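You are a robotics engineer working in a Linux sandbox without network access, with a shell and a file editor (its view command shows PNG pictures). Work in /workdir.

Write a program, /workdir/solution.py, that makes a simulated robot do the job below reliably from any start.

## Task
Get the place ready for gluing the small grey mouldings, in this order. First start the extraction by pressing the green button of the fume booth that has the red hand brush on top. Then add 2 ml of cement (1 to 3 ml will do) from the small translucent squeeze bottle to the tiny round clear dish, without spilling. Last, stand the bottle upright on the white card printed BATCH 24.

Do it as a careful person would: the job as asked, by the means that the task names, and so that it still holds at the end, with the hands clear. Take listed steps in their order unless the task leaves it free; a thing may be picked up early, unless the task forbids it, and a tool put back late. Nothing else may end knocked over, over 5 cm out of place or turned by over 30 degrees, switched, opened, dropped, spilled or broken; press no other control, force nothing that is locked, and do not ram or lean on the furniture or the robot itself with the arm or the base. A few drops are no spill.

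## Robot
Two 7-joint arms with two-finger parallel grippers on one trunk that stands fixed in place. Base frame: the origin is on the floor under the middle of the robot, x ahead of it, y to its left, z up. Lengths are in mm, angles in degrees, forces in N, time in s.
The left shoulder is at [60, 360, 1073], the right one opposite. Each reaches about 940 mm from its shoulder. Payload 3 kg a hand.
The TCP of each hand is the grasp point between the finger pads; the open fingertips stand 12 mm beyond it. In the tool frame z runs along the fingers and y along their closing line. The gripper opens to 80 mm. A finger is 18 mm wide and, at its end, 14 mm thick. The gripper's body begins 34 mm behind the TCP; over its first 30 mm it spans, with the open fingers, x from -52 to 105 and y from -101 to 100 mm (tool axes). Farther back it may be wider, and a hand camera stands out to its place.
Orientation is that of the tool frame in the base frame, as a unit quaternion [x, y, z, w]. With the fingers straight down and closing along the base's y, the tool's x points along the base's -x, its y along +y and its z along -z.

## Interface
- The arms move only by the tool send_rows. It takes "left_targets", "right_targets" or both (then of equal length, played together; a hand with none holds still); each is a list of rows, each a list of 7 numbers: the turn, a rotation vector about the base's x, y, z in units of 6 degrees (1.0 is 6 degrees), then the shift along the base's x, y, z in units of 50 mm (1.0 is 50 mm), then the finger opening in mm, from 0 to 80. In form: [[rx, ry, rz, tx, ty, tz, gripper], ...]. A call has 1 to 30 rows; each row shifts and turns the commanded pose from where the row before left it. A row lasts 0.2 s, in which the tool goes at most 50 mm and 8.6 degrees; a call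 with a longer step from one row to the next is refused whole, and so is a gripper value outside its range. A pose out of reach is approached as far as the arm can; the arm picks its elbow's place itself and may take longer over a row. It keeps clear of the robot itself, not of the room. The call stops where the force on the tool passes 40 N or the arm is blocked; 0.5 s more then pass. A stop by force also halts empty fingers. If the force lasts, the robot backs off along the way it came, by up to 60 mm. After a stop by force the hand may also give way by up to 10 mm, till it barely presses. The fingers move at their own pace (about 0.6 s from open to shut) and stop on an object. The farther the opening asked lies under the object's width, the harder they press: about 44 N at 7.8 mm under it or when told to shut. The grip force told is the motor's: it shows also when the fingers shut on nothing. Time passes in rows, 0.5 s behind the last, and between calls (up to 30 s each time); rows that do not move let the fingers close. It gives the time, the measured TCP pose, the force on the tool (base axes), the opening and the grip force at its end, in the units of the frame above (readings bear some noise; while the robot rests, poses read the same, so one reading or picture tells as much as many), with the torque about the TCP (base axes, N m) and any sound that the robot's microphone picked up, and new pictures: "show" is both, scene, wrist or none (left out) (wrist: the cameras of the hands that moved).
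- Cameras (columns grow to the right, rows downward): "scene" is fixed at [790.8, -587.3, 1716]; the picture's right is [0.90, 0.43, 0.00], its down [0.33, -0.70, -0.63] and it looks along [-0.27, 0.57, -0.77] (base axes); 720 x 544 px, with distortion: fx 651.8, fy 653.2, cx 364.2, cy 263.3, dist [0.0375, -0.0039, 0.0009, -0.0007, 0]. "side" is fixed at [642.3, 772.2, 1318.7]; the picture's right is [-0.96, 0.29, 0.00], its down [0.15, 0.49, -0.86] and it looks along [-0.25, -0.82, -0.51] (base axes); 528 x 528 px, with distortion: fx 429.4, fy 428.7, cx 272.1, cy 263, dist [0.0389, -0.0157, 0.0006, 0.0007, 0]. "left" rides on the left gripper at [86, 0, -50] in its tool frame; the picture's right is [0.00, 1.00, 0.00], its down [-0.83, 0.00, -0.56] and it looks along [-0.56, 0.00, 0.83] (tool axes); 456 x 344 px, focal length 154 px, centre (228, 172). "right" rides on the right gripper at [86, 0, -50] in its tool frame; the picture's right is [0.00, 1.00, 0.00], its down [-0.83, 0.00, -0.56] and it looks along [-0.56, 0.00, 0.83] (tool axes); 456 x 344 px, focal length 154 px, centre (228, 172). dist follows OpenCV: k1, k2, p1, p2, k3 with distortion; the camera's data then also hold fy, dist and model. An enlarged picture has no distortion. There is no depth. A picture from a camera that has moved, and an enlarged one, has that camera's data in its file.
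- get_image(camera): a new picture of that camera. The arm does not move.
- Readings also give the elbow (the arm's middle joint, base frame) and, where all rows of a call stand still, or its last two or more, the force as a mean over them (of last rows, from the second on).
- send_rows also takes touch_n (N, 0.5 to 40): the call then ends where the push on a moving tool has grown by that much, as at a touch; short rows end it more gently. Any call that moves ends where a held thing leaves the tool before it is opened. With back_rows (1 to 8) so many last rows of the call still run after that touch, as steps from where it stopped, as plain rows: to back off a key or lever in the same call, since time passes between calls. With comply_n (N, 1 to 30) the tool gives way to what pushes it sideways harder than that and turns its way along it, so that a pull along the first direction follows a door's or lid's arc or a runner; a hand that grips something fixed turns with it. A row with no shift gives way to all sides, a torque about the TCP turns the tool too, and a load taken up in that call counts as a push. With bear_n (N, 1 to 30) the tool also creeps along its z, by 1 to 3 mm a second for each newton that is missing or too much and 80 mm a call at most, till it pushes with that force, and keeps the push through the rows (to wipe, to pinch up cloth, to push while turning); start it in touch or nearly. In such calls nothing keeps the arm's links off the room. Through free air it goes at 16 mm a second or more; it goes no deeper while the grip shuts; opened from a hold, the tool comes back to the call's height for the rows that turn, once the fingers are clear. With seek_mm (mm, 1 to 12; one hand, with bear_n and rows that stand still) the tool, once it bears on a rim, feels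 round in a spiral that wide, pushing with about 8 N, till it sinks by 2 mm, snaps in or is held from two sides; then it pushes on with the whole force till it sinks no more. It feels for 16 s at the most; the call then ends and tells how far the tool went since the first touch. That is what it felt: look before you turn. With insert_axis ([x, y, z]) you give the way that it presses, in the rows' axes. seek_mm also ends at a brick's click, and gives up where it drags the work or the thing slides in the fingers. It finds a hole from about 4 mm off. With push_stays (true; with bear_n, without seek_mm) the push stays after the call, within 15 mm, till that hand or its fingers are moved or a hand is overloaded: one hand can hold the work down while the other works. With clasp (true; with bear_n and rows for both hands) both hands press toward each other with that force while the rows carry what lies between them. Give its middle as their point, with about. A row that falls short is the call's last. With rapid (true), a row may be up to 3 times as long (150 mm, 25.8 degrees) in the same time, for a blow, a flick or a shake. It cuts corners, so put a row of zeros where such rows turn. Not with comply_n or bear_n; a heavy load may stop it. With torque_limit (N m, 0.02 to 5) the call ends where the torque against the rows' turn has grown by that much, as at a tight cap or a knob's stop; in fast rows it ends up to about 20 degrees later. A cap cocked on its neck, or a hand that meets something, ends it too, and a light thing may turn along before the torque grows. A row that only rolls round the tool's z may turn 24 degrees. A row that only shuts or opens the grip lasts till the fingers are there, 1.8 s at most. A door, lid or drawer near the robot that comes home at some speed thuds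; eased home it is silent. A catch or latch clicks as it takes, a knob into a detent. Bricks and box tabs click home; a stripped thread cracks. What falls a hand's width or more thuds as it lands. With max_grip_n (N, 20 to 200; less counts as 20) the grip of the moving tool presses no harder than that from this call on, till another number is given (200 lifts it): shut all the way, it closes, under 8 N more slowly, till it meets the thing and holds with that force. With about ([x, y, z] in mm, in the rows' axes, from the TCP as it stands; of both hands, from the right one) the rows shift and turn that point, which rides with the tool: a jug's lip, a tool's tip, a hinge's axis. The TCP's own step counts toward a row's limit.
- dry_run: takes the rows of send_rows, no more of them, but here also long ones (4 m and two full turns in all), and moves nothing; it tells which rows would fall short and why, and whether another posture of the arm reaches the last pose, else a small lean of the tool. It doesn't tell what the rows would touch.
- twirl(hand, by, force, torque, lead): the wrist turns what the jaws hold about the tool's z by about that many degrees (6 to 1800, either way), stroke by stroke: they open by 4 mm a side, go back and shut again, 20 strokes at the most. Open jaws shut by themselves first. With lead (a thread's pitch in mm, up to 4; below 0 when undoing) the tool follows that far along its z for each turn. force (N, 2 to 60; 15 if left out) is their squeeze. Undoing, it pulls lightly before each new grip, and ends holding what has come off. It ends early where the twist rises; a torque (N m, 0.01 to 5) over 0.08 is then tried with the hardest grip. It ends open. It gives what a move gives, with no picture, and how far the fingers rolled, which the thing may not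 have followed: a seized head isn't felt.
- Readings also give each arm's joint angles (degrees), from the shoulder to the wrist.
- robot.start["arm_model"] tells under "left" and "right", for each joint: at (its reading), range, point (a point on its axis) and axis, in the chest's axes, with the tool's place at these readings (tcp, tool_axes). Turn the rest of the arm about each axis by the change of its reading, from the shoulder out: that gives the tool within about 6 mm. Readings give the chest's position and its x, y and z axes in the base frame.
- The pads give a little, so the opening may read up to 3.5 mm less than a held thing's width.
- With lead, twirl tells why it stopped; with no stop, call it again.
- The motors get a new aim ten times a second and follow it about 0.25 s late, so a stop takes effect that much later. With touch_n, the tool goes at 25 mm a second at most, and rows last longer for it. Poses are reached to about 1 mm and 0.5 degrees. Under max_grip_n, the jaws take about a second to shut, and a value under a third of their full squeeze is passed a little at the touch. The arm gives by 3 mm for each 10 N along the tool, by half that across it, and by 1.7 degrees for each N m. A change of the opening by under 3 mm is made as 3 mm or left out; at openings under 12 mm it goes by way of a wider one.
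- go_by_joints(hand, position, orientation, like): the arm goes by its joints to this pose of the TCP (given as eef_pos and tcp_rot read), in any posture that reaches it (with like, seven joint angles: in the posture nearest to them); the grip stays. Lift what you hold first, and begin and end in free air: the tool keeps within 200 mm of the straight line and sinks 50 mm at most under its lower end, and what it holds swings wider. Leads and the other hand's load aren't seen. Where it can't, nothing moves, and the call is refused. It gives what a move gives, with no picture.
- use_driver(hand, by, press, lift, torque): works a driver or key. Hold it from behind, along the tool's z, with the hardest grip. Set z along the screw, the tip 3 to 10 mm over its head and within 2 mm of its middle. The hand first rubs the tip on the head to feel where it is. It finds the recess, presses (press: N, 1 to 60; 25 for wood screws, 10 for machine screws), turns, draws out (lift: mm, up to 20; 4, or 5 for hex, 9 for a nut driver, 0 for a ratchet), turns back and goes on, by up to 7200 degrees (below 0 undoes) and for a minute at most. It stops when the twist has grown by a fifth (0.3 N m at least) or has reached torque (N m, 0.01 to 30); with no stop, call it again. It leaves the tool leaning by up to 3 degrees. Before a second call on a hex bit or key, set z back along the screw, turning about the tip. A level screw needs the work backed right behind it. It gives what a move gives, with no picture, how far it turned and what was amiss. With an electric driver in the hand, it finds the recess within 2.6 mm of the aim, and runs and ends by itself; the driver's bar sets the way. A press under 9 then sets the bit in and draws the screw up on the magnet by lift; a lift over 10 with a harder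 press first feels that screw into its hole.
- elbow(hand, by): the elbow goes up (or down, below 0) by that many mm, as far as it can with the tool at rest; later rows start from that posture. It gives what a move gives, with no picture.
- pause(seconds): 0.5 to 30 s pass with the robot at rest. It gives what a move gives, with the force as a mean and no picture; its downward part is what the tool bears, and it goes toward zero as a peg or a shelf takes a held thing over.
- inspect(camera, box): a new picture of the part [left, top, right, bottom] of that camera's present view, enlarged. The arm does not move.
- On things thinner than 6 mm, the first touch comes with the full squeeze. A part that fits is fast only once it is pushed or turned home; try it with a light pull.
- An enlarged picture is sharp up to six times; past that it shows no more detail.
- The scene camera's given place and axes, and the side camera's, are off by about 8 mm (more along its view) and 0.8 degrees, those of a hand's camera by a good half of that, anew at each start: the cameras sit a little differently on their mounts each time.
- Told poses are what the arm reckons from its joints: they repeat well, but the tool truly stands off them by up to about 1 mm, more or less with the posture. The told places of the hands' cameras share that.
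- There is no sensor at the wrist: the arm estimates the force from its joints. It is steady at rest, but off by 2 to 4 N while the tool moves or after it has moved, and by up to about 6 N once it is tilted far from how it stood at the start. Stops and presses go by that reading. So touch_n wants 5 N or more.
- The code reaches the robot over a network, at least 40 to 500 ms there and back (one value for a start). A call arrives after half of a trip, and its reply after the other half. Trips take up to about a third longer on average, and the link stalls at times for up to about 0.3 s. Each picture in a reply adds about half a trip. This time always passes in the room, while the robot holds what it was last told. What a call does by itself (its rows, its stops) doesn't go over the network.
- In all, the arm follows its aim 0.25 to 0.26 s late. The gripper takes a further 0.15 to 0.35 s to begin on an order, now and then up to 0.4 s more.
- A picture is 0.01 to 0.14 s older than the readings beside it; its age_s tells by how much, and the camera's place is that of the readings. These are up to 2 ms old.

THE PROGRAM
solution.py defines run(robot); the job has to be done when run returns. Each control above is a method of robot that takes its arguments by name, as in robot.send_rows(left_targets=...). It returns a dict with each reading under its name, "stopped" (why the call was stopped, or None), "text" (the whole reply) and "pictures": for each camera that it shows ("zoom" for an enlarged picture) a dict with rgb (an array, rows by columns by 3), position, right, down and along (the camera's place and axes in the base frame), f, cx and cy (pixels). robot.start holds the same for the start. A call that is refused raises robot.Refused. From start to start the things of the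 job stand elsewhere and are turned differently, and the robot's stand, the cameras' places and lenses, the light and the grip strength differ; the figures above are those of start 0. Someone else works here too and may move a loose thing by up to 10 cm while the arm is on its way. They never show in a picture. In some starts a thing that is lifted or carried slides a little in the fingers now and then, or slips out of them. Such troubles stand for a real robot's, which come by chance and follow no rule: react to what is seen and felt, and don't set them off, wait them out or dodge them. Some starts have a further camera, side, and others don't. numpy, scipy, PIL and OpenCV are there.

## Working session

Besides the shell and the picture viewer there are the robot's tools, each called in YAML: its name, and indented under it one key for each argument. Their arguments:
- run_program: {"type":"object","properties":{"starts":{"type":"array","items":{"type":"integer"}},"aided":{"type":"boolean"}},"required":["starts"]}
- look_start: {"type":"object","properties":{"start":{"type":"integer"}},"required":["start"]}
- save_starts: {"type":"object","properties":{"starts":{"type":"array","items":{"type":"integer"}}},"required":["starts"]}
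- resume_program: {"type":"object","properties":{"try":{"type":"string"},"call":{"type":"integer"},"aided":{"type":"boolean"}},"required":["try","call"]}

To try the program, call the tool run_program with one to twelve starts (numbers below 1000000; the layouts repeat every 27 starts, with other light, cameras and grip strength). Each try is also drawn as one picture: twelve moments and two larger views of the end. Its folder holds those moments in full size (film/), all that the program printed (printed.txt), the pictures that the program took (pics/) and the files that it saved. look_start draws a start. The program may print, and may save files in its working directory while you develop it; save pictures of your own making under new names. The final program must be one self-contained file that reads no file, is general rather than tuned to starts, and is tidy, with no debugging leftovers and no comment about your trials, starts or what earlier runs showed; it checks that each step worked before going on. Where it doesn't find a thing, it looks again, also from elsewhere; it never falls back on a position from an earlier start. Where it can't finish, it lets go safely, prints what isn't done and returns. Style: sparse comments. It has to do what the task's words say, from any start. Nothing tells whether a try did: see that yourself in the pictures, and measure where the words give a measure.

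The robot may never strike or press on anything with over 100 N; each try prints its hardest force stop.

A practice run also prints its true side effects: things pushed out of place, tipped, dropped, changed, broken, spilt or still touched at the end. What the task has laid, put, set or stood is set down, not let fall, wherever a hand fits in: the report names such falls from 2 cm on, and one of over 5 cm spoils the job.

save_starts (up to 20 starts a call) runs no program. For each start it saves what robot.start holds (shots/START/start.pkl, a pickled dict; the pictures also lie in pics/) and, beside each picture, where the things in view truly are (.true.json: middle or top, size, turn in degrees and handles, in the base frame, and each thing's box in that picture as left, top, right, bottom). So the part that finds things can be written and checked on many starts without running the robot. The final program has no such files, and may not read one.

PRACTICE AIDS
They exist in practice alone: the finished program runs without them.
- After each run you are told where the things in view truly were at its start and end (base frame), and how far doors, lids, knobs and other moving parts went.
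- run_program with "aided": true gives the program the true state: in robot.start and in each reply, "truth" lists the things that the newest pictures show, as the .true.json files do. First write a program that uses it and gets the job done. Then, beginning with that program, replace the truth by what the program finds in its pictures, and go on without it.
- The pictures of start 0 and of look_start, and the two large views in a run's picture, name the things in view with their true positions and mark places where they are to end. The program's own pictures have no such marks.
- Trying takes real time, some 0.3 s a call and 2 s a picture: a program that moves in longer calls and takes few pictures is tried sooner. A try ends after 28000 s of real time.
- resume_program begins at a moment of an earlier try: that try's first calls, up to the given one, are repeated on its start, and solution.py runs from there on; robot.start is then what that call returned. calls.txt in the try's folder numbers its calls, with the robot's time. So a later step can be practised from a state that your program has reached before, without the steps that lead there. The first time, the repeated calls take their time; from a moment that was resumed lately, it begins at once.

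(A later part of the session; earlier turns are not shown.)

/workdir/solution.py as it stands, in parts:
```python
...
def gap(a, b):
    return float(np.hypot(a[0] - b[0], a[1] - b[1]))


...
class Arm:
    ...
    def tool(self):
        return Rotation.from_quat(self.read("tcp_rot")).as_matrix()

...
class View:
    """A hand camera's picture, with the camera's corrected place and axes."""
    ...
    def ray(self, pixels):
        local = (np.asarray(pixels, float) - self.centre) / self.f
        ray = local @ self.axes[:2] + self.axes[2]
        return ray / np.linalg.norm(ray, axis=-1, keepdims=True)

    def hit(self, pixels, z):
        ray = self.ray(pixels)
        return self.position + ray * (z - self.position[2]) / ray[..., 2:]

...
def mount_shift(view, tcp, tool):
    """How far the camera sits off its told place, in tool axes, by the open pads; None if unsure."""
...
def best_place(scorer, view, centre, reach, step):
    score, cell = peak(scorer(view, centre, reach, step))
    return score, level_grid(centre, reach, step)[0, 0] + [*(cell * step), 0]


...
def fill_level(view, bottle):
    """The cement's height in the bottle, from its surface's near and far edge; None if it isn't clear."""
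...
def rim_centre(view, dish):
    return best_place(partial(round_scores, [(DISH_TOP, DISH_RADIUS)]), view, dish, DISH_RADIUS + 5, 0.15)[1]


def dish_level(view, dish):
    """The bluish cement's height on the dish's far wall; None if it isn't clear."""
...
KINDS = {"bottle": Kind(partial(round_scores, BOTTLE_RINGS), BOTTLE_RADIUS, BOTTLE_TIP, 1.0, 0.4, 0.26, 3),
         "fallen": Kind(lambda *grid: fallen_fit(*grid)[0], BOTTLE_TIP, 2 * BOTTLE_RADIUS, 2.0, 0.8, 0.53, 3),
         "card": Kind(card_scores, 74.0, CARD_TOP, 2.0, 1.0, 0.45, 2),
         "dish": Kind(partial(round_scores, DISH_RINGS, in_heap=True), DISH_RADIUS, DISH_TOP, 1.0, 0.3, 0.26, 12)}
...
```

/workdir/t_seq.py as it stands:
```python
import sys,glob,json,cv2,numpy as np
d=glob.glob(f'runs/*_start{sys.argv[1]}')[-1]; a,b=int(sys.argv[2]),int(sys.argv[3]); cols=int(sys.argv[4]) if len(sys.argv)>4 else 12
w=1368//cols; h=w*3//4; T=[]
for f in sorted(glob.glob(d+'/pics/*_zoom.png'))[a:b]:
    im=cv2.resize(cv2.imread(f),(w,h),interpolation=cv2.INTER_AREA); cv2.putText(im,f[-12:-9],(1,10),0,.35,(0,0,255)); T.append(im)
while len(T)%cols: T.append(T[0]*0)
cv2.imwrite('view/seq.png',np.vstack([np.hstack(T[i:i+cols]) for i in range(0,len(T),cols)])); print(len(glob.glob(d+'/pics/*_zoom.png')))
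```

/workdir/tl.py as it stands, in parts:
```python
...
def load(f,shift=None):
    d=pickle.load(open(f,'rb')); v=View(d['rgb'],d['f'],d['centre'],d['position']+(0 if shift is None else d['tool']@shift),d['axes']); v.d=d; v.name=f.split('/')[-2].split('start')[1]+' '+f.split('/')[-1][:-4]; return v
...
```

View /workdir/view/dose.png

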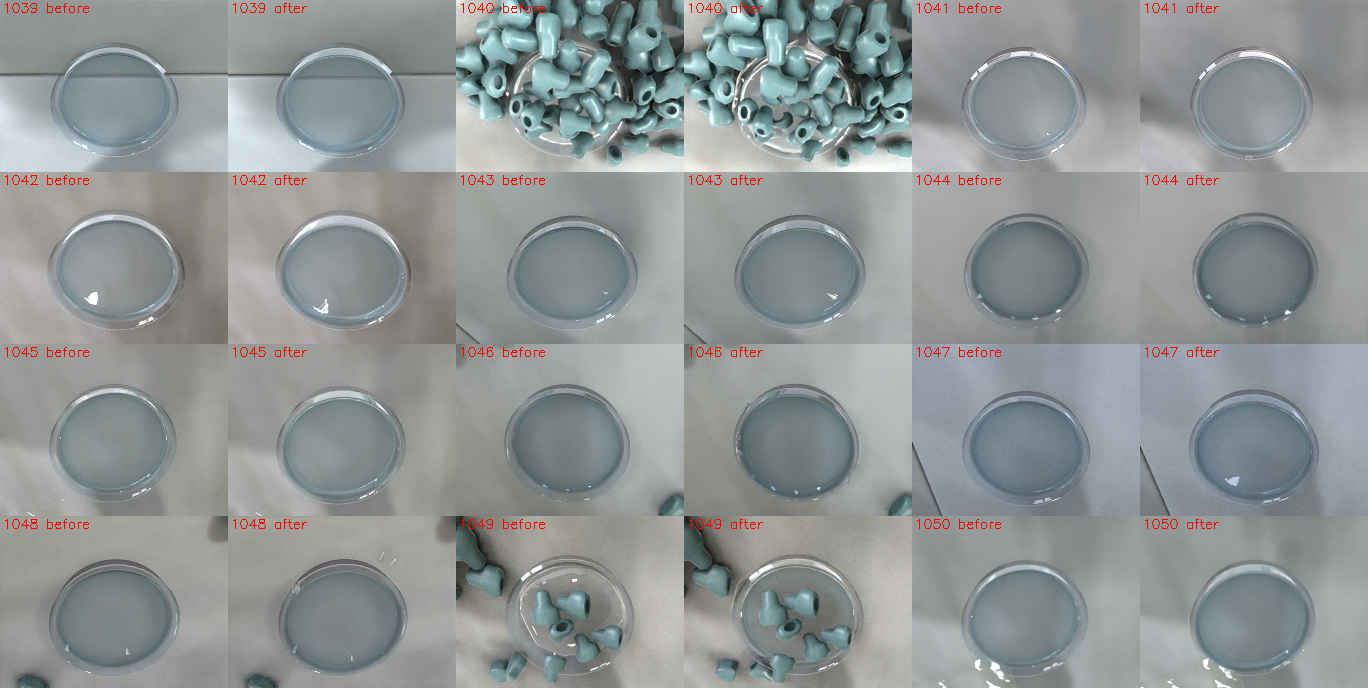

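```bash
cd /workdir; python t_seq.py 1040 0 200 14
```

```text
126
```

View /workdir/view/seq.png

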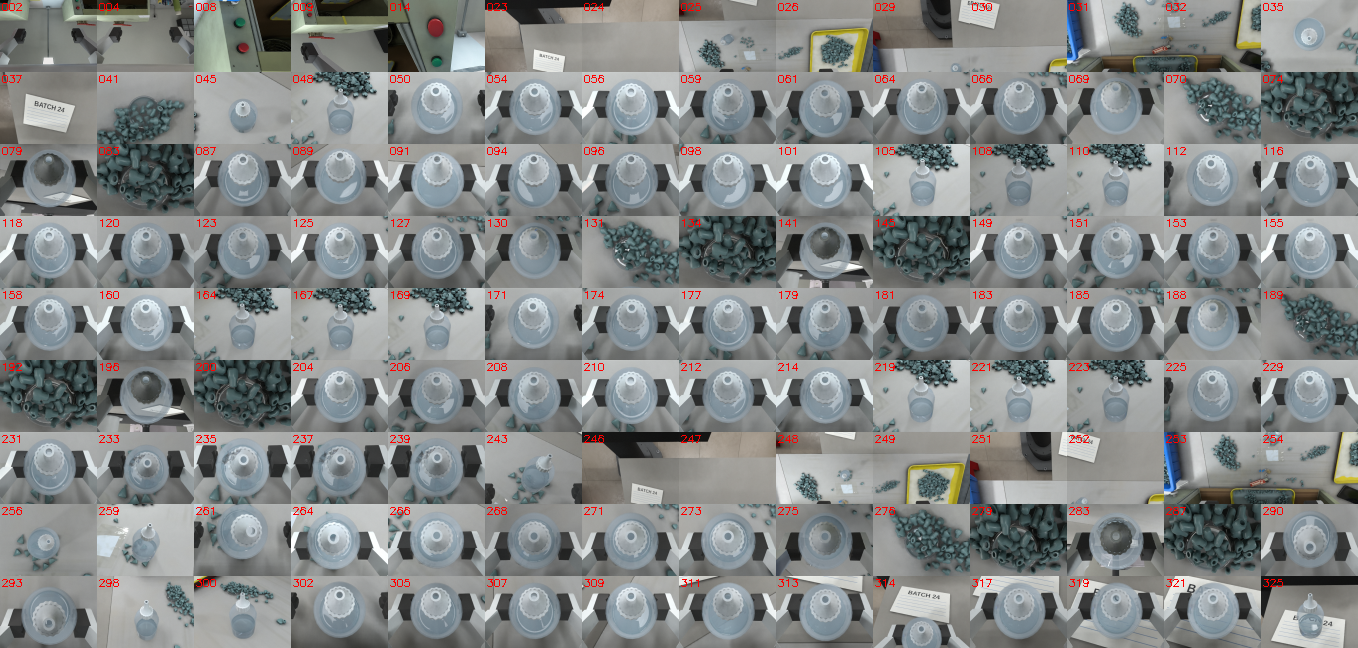

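View /workdir/runs/080_start1040/film.png

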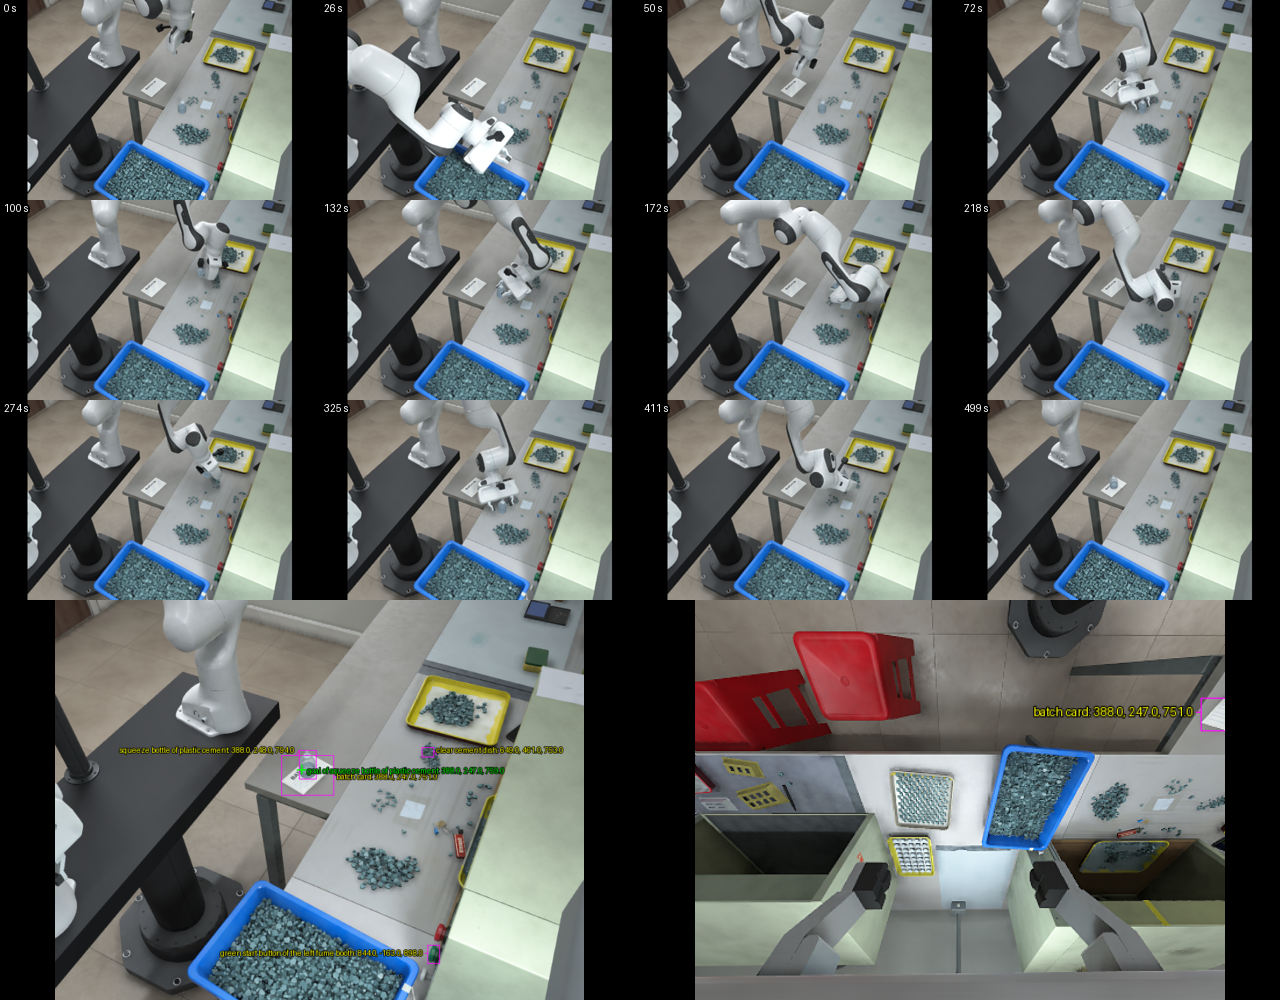

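```bash
cd /workdir && cat > t_ms.py <<'EOF'
import sys,glob,json,cv2,numpy as np,re
import solution as S
def view(f):
    j=json.load(open(f)); im=cv2.cvtColor(cv2.imread(f[:-4]+'png'),cv2.COLOR_BGR2RGB)
    return S.View(im,j.get('f',j.get('fx')),np.array([j['cx'],j['cy']])-.5,np.array(j['position'],float),np.array([j[k] for k in('right','down','along')],float))
def rim(v):
    best=None
    for dz in np.arange(-12,12.1,1.0):
        w=S.View(v.rgb,v.f,v.centre,v.position+[0,0,dz],v.axes); w.hide_hand=False
        c=w.hit([228,172],757)
        s,p=S.best_place(S.partial(S.round_scores,[(S.DISH_TOP,S.DISH_RADIUS)]),w,c,S.DISH_RADIUS+12,0.25)
        if best is None or s>best[0]: best=(s,dz,p)
    return best
for d in sorted(glob.glob(f'runs/{sys.argv[1]}_*')):
    ids=[]
    for f in sorted(glob.glob(d+'/pics/*_zoom.json')):
        j=json.load(open(f))
        if -0.76<j['along'][2]<-0.56 and j['position'][2]<850: ids.append(f)
    s,dz,p=rim(view(ids[0])); out=[]
    for f in ids:
        v=view(f); v.position=v.position+[0,0,dz]; v.hide_hand=False
        c=v.hit([228,172],757)
        _,c=S.best_place(S.partial(S.round_scores,[(S.DISH_TOP,S.DISH_RADIUS)]),v,c,S.DISH_RADIUS+12,0.25)
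        c=S.rim_centre(v,c); l=S.dish_level(v,c); out.append(None if l is None else round(float(l),1))
    ok=[o for o in out if o]
    print(d[-4:],dz,out,'ml %.1f'%((ok[-1]-ok[0])*.73) if len(ok)>1 else '')
EOF
timeout 560 python t_ms.py 080
```

```text
1039 10.0 [None, None, None, None, None, None, None, None, None, None, None] 
1040 10.0 [8.1, None, 7.8, 7.9, None, 7.9, 7.8, None, 2.8] ml -3.9
1041 6.0 [None, None, None, None, None, None, None, None, None, None, None, None] 
1042 8.0 [8.9, None, None, None, 9.1, None, 9.2, None, None] ml 0.2
1043 12.0 [None, None, None, None, None, None, None, None, None, None, None] 
1044 7.0 [9.2, None, None, None, None, None, 9.0, None, 8.9, None, 9.1] ml -0.1
1045 10.0 [None, None, None, None, None, None, None, None, None, None, None] 
1046 12.0 [8.8, None, None, None, None, None, 9.2, None, 9.0, None, 8.9] ml 0.1
1047 8.0 [None, None, None, None, None, None, None, None, None] 
1048 9.0 [8.8, None, None, None, None, None, 8.6, None, None, None, None] ml -0.1
1049 -2.0 [None, None, None, None, None, None, None, None, None] 
1050 11.0 [None, None, None, None, None, None, None, None, None, None, None] 
```

```bash
cd /workdir && python t_seq.py 1041 14 200 14
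```

```text
110
```

View /workdir/view/seq.png

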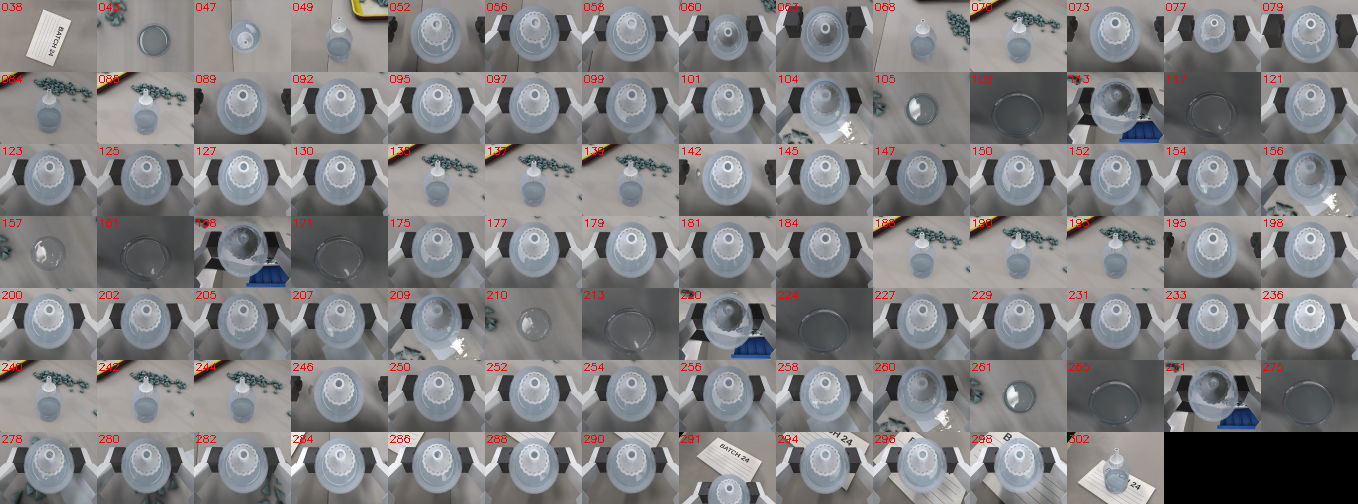

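```bash
cd /workdir && d=runs/080_start1039; ls $d $d/pics | head -40; cat $d/pics/004_zoom.json; echo; head -12 $d/calls.txt | cut -c1-300; cat $d/pics/000_left.json; python - <<'EOF'
import pickle,glob,numpy as np
from scipy.spatial.transform import Rotation as R
for f in sorted(glob.glob('shots/*/start.pkl'))[:8]:
    s=pickle.load(open(f,'rb')); T=R.from_quat(s['left_tcp_rot']).as_matrix(); p=s['pictures']['left']
    print(f,np.round((p['position']-np.array(s['left_eef_pos']))@T,1),np.round(np.array(p['along'])@T,3))
EOF
```

```text
runs/080_start1039:
calls.txt
film
film.png
pics
printed.txt
solution.py

runs/080_start1039/pics:
000_left.json
000_left.png
000_right.json
000_right.png
000_scene.json
000_scene.png
000_side.json
000_side.png
002_zoom.json
002_zoom.png
005_zoom.json
005_zoom.png
007_right.json
007_right.png
008_zoom.json
008_zoom.png
009_zoom.json
009_zoom.png
014_zoom.json
014_zoom.png
023_zoom.json
023_zoom.png
024_zoom.json
024_zoom.png
025_zoom.json
025_zoom.png
026_zoom.json
026_zoom.png
029_zoom.json
029_zoom.png
030_zoom.json

1 2.9 s send_rows
2 3.0 s inspect
3 5.1 s send_rows
4 5.2 s inspect
5 6.3 s send_rows
6 6.4 s get_image
7 6.7 s inspect
8 7.0 s inspect
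9 9.3 s send_rows
10 12.9 s send_rows
11 16.5 s send_rows
12 16.7 s inspect
{"position": [395.9, 300.4, 1129.4], "right": [0.0004, 1.0, -0.0013], "down": [0.8274, 0.0003, 0.5617], "along": [0.5617, -0.0013, -0.8274], "f": 154.5, "cx": 228.0, "cy": 172.0, "age_s": 0.026}shots/0/start.pkl [ 86.5  -0.3 -50.9] [-0.563 -0.001  0.827]
shots/1/start.pkl [ 84.9  -0.4 -49.4] [-0.56  -0.001  0.828]
shots/10/start.pkl [ 86.6  -0.2 -51.2] [-0.561 -0.001  0.828]
shots/11/start.pkl [ 86.6   0.4 -51.1] [-0.562  0.001  0.827]
shots/12/start.pkl [ 86.2   0.  -50.9] [-0.562 -0.001  0.827]
shots/13/start.pkl [ 86.7  -0.2 -51.4] [-0.563  0.     0.826]
shots/14/start.pkl [ 86.5   0.1 -50.8] [-0.561 -0.001  0.828]
shots/15/start.pkl [ 86.4  -0.8 -51.1] [-0.563 -0.001  0.827]cat: runs/080_start1039/pics/004_zoom.json: No such file or directory
```

```bash
cd /workdir && cat > t_ms.py <<'EOF'
import sys,glob,json,cv2,numpy as np
import solution as S
OFF=np.array([86.3,0,-50.8]); AX=np.array([[0,1,0],[-.8274,0,-.5617],[-.5617,0,.8274]])
def view(f):
    j=json.load(open(f)); im=cv2.cvtColor(cv2.imread(f[:-4]+'png'),cv2.COLOR_BGR2RGB)
    v=S.View(im,j['f'],np.array([j['cx'],j['cy']])-.5,np.array(j['position'],float),np.array([j[k] for k in('right','down','along')],float))
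    v.tool=v.axes.T@AX; v.tcp=v.position-v.tool@OFF
    return v
for d in sorted(glob.glob(f'runs/{sys.argv[1]}_*')):
    fs=sorted(glob.glob(d+'/pics/*_zoom.json')); shift=None
    for f in fs[:8]:
        v=view(f)
        if v.position[1]>200 and v.position[2]>1100:
            shift=S.mount_shift(v,v.tcp,v.tool)
            if shift is not None: break
    out=[]; fills=[]
    for f in fs[12:]:
        v=view(f); v.position=v.position+v.tool@shift
        mid=v.ray([228,172])
        if -0.76<v.axes[2][2]<-0.56 and v.position[2]<860 and mid[2]<0:
            c=v.hit([228,172],757)
            s,c=S.best_place(S.KINDS['dish'].scorer,v,c,34,0.3)
            if s<0.12: continue
            c=S.rim_centre(v,c); l=S.dish_level(v,c); out.append(None if l is None else round(float(l),1))
        elif 0.1<-v.axes[2][2] and v.position[2]<1000 and v.f<800 and mid[2]<-.3:
            c=v.hit([228,172],791)
            s,c=S.best_place(S.KINDS['bottle'].scorer,v,c,50,0.5)
            if s>0.26 and S.gap(c,v.tcp)>70:
                l=S.fill_level(v,c); fills.append(l and round(float(l),1))
    ok=[o for o in out if o]
    print(d[-4:],out,'dish ml %.1f'%((ok[-1]-ok[0])*.73) if len(ok)>1 else '','| bottle',fills,flush=True)
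EOF
timeout 570 python t_ms.py 080
```

```text
1039 [4.5, None, None, 5.9, 6.3, 6.8] dish ml 1.7 | bottle [24.2, 21.7]
1040 [None, None, None, None, None, None]  | bottle [24.3, 24.0, 23.9, 23.9, 23.6, 23.6, 23.6, 23.3, 23.5, 23.4, 23.3, 23.6, 21.7]
1041 [None, None, None, None, None, None, None, None]  | bottle [24.0, 24.2, 24.3, 24.2, 24.1, 24.0, 24.0, 23.9, 23.7, 23.6, 23.7, 23.4, 23.4, 23.4, 21.3]
1042 [4.7, None, 6.3, 6.7, 7.6] dish ml 2.1 | bottle [23.8, 21.3]
1043 [4.8, None, None, 6.0, 6.5, 6.9] dish ml 1.5 | bottle [24.4, 22.0]
1044 [4.8, None, None, 6.1, 6.5, 6.9] dish ml 1.5 | bottle [23.6, 21.0]
1045 [4.4, None, None, 5.8, 6.2, 6.8] dish ml 1.8 | bottle [24.0, 21.8]
1046 [5.0, None, None, 6.6, 6.8, 7.2] dish ml 1.6 | bottle [24.3, 21.2]
1047 [4.3, None, 6.3, 6.4, 7.0] dish ml 2.0 | bottle [23.3, 22.0]
1048 [4.9, None, None, 6.3, 6.7, 7.2] dish ml 1.7 | bottle [23.5, 21.1]
1049 [None, None, None, None, None, None]  | bottle [23.6, 23.3, 23.3, 23.8, 24.2, 23.8, 23.5, 23.6, 21.8]
1050 [4.0, None, None, 6.2, 6.6, 6.9] dish ml 2.1 | bottle [24.4, 21.6]
```

```bash
cd /workdir; cmp solution.py solution_v10_clean.py && echo same
```

```text
same
```

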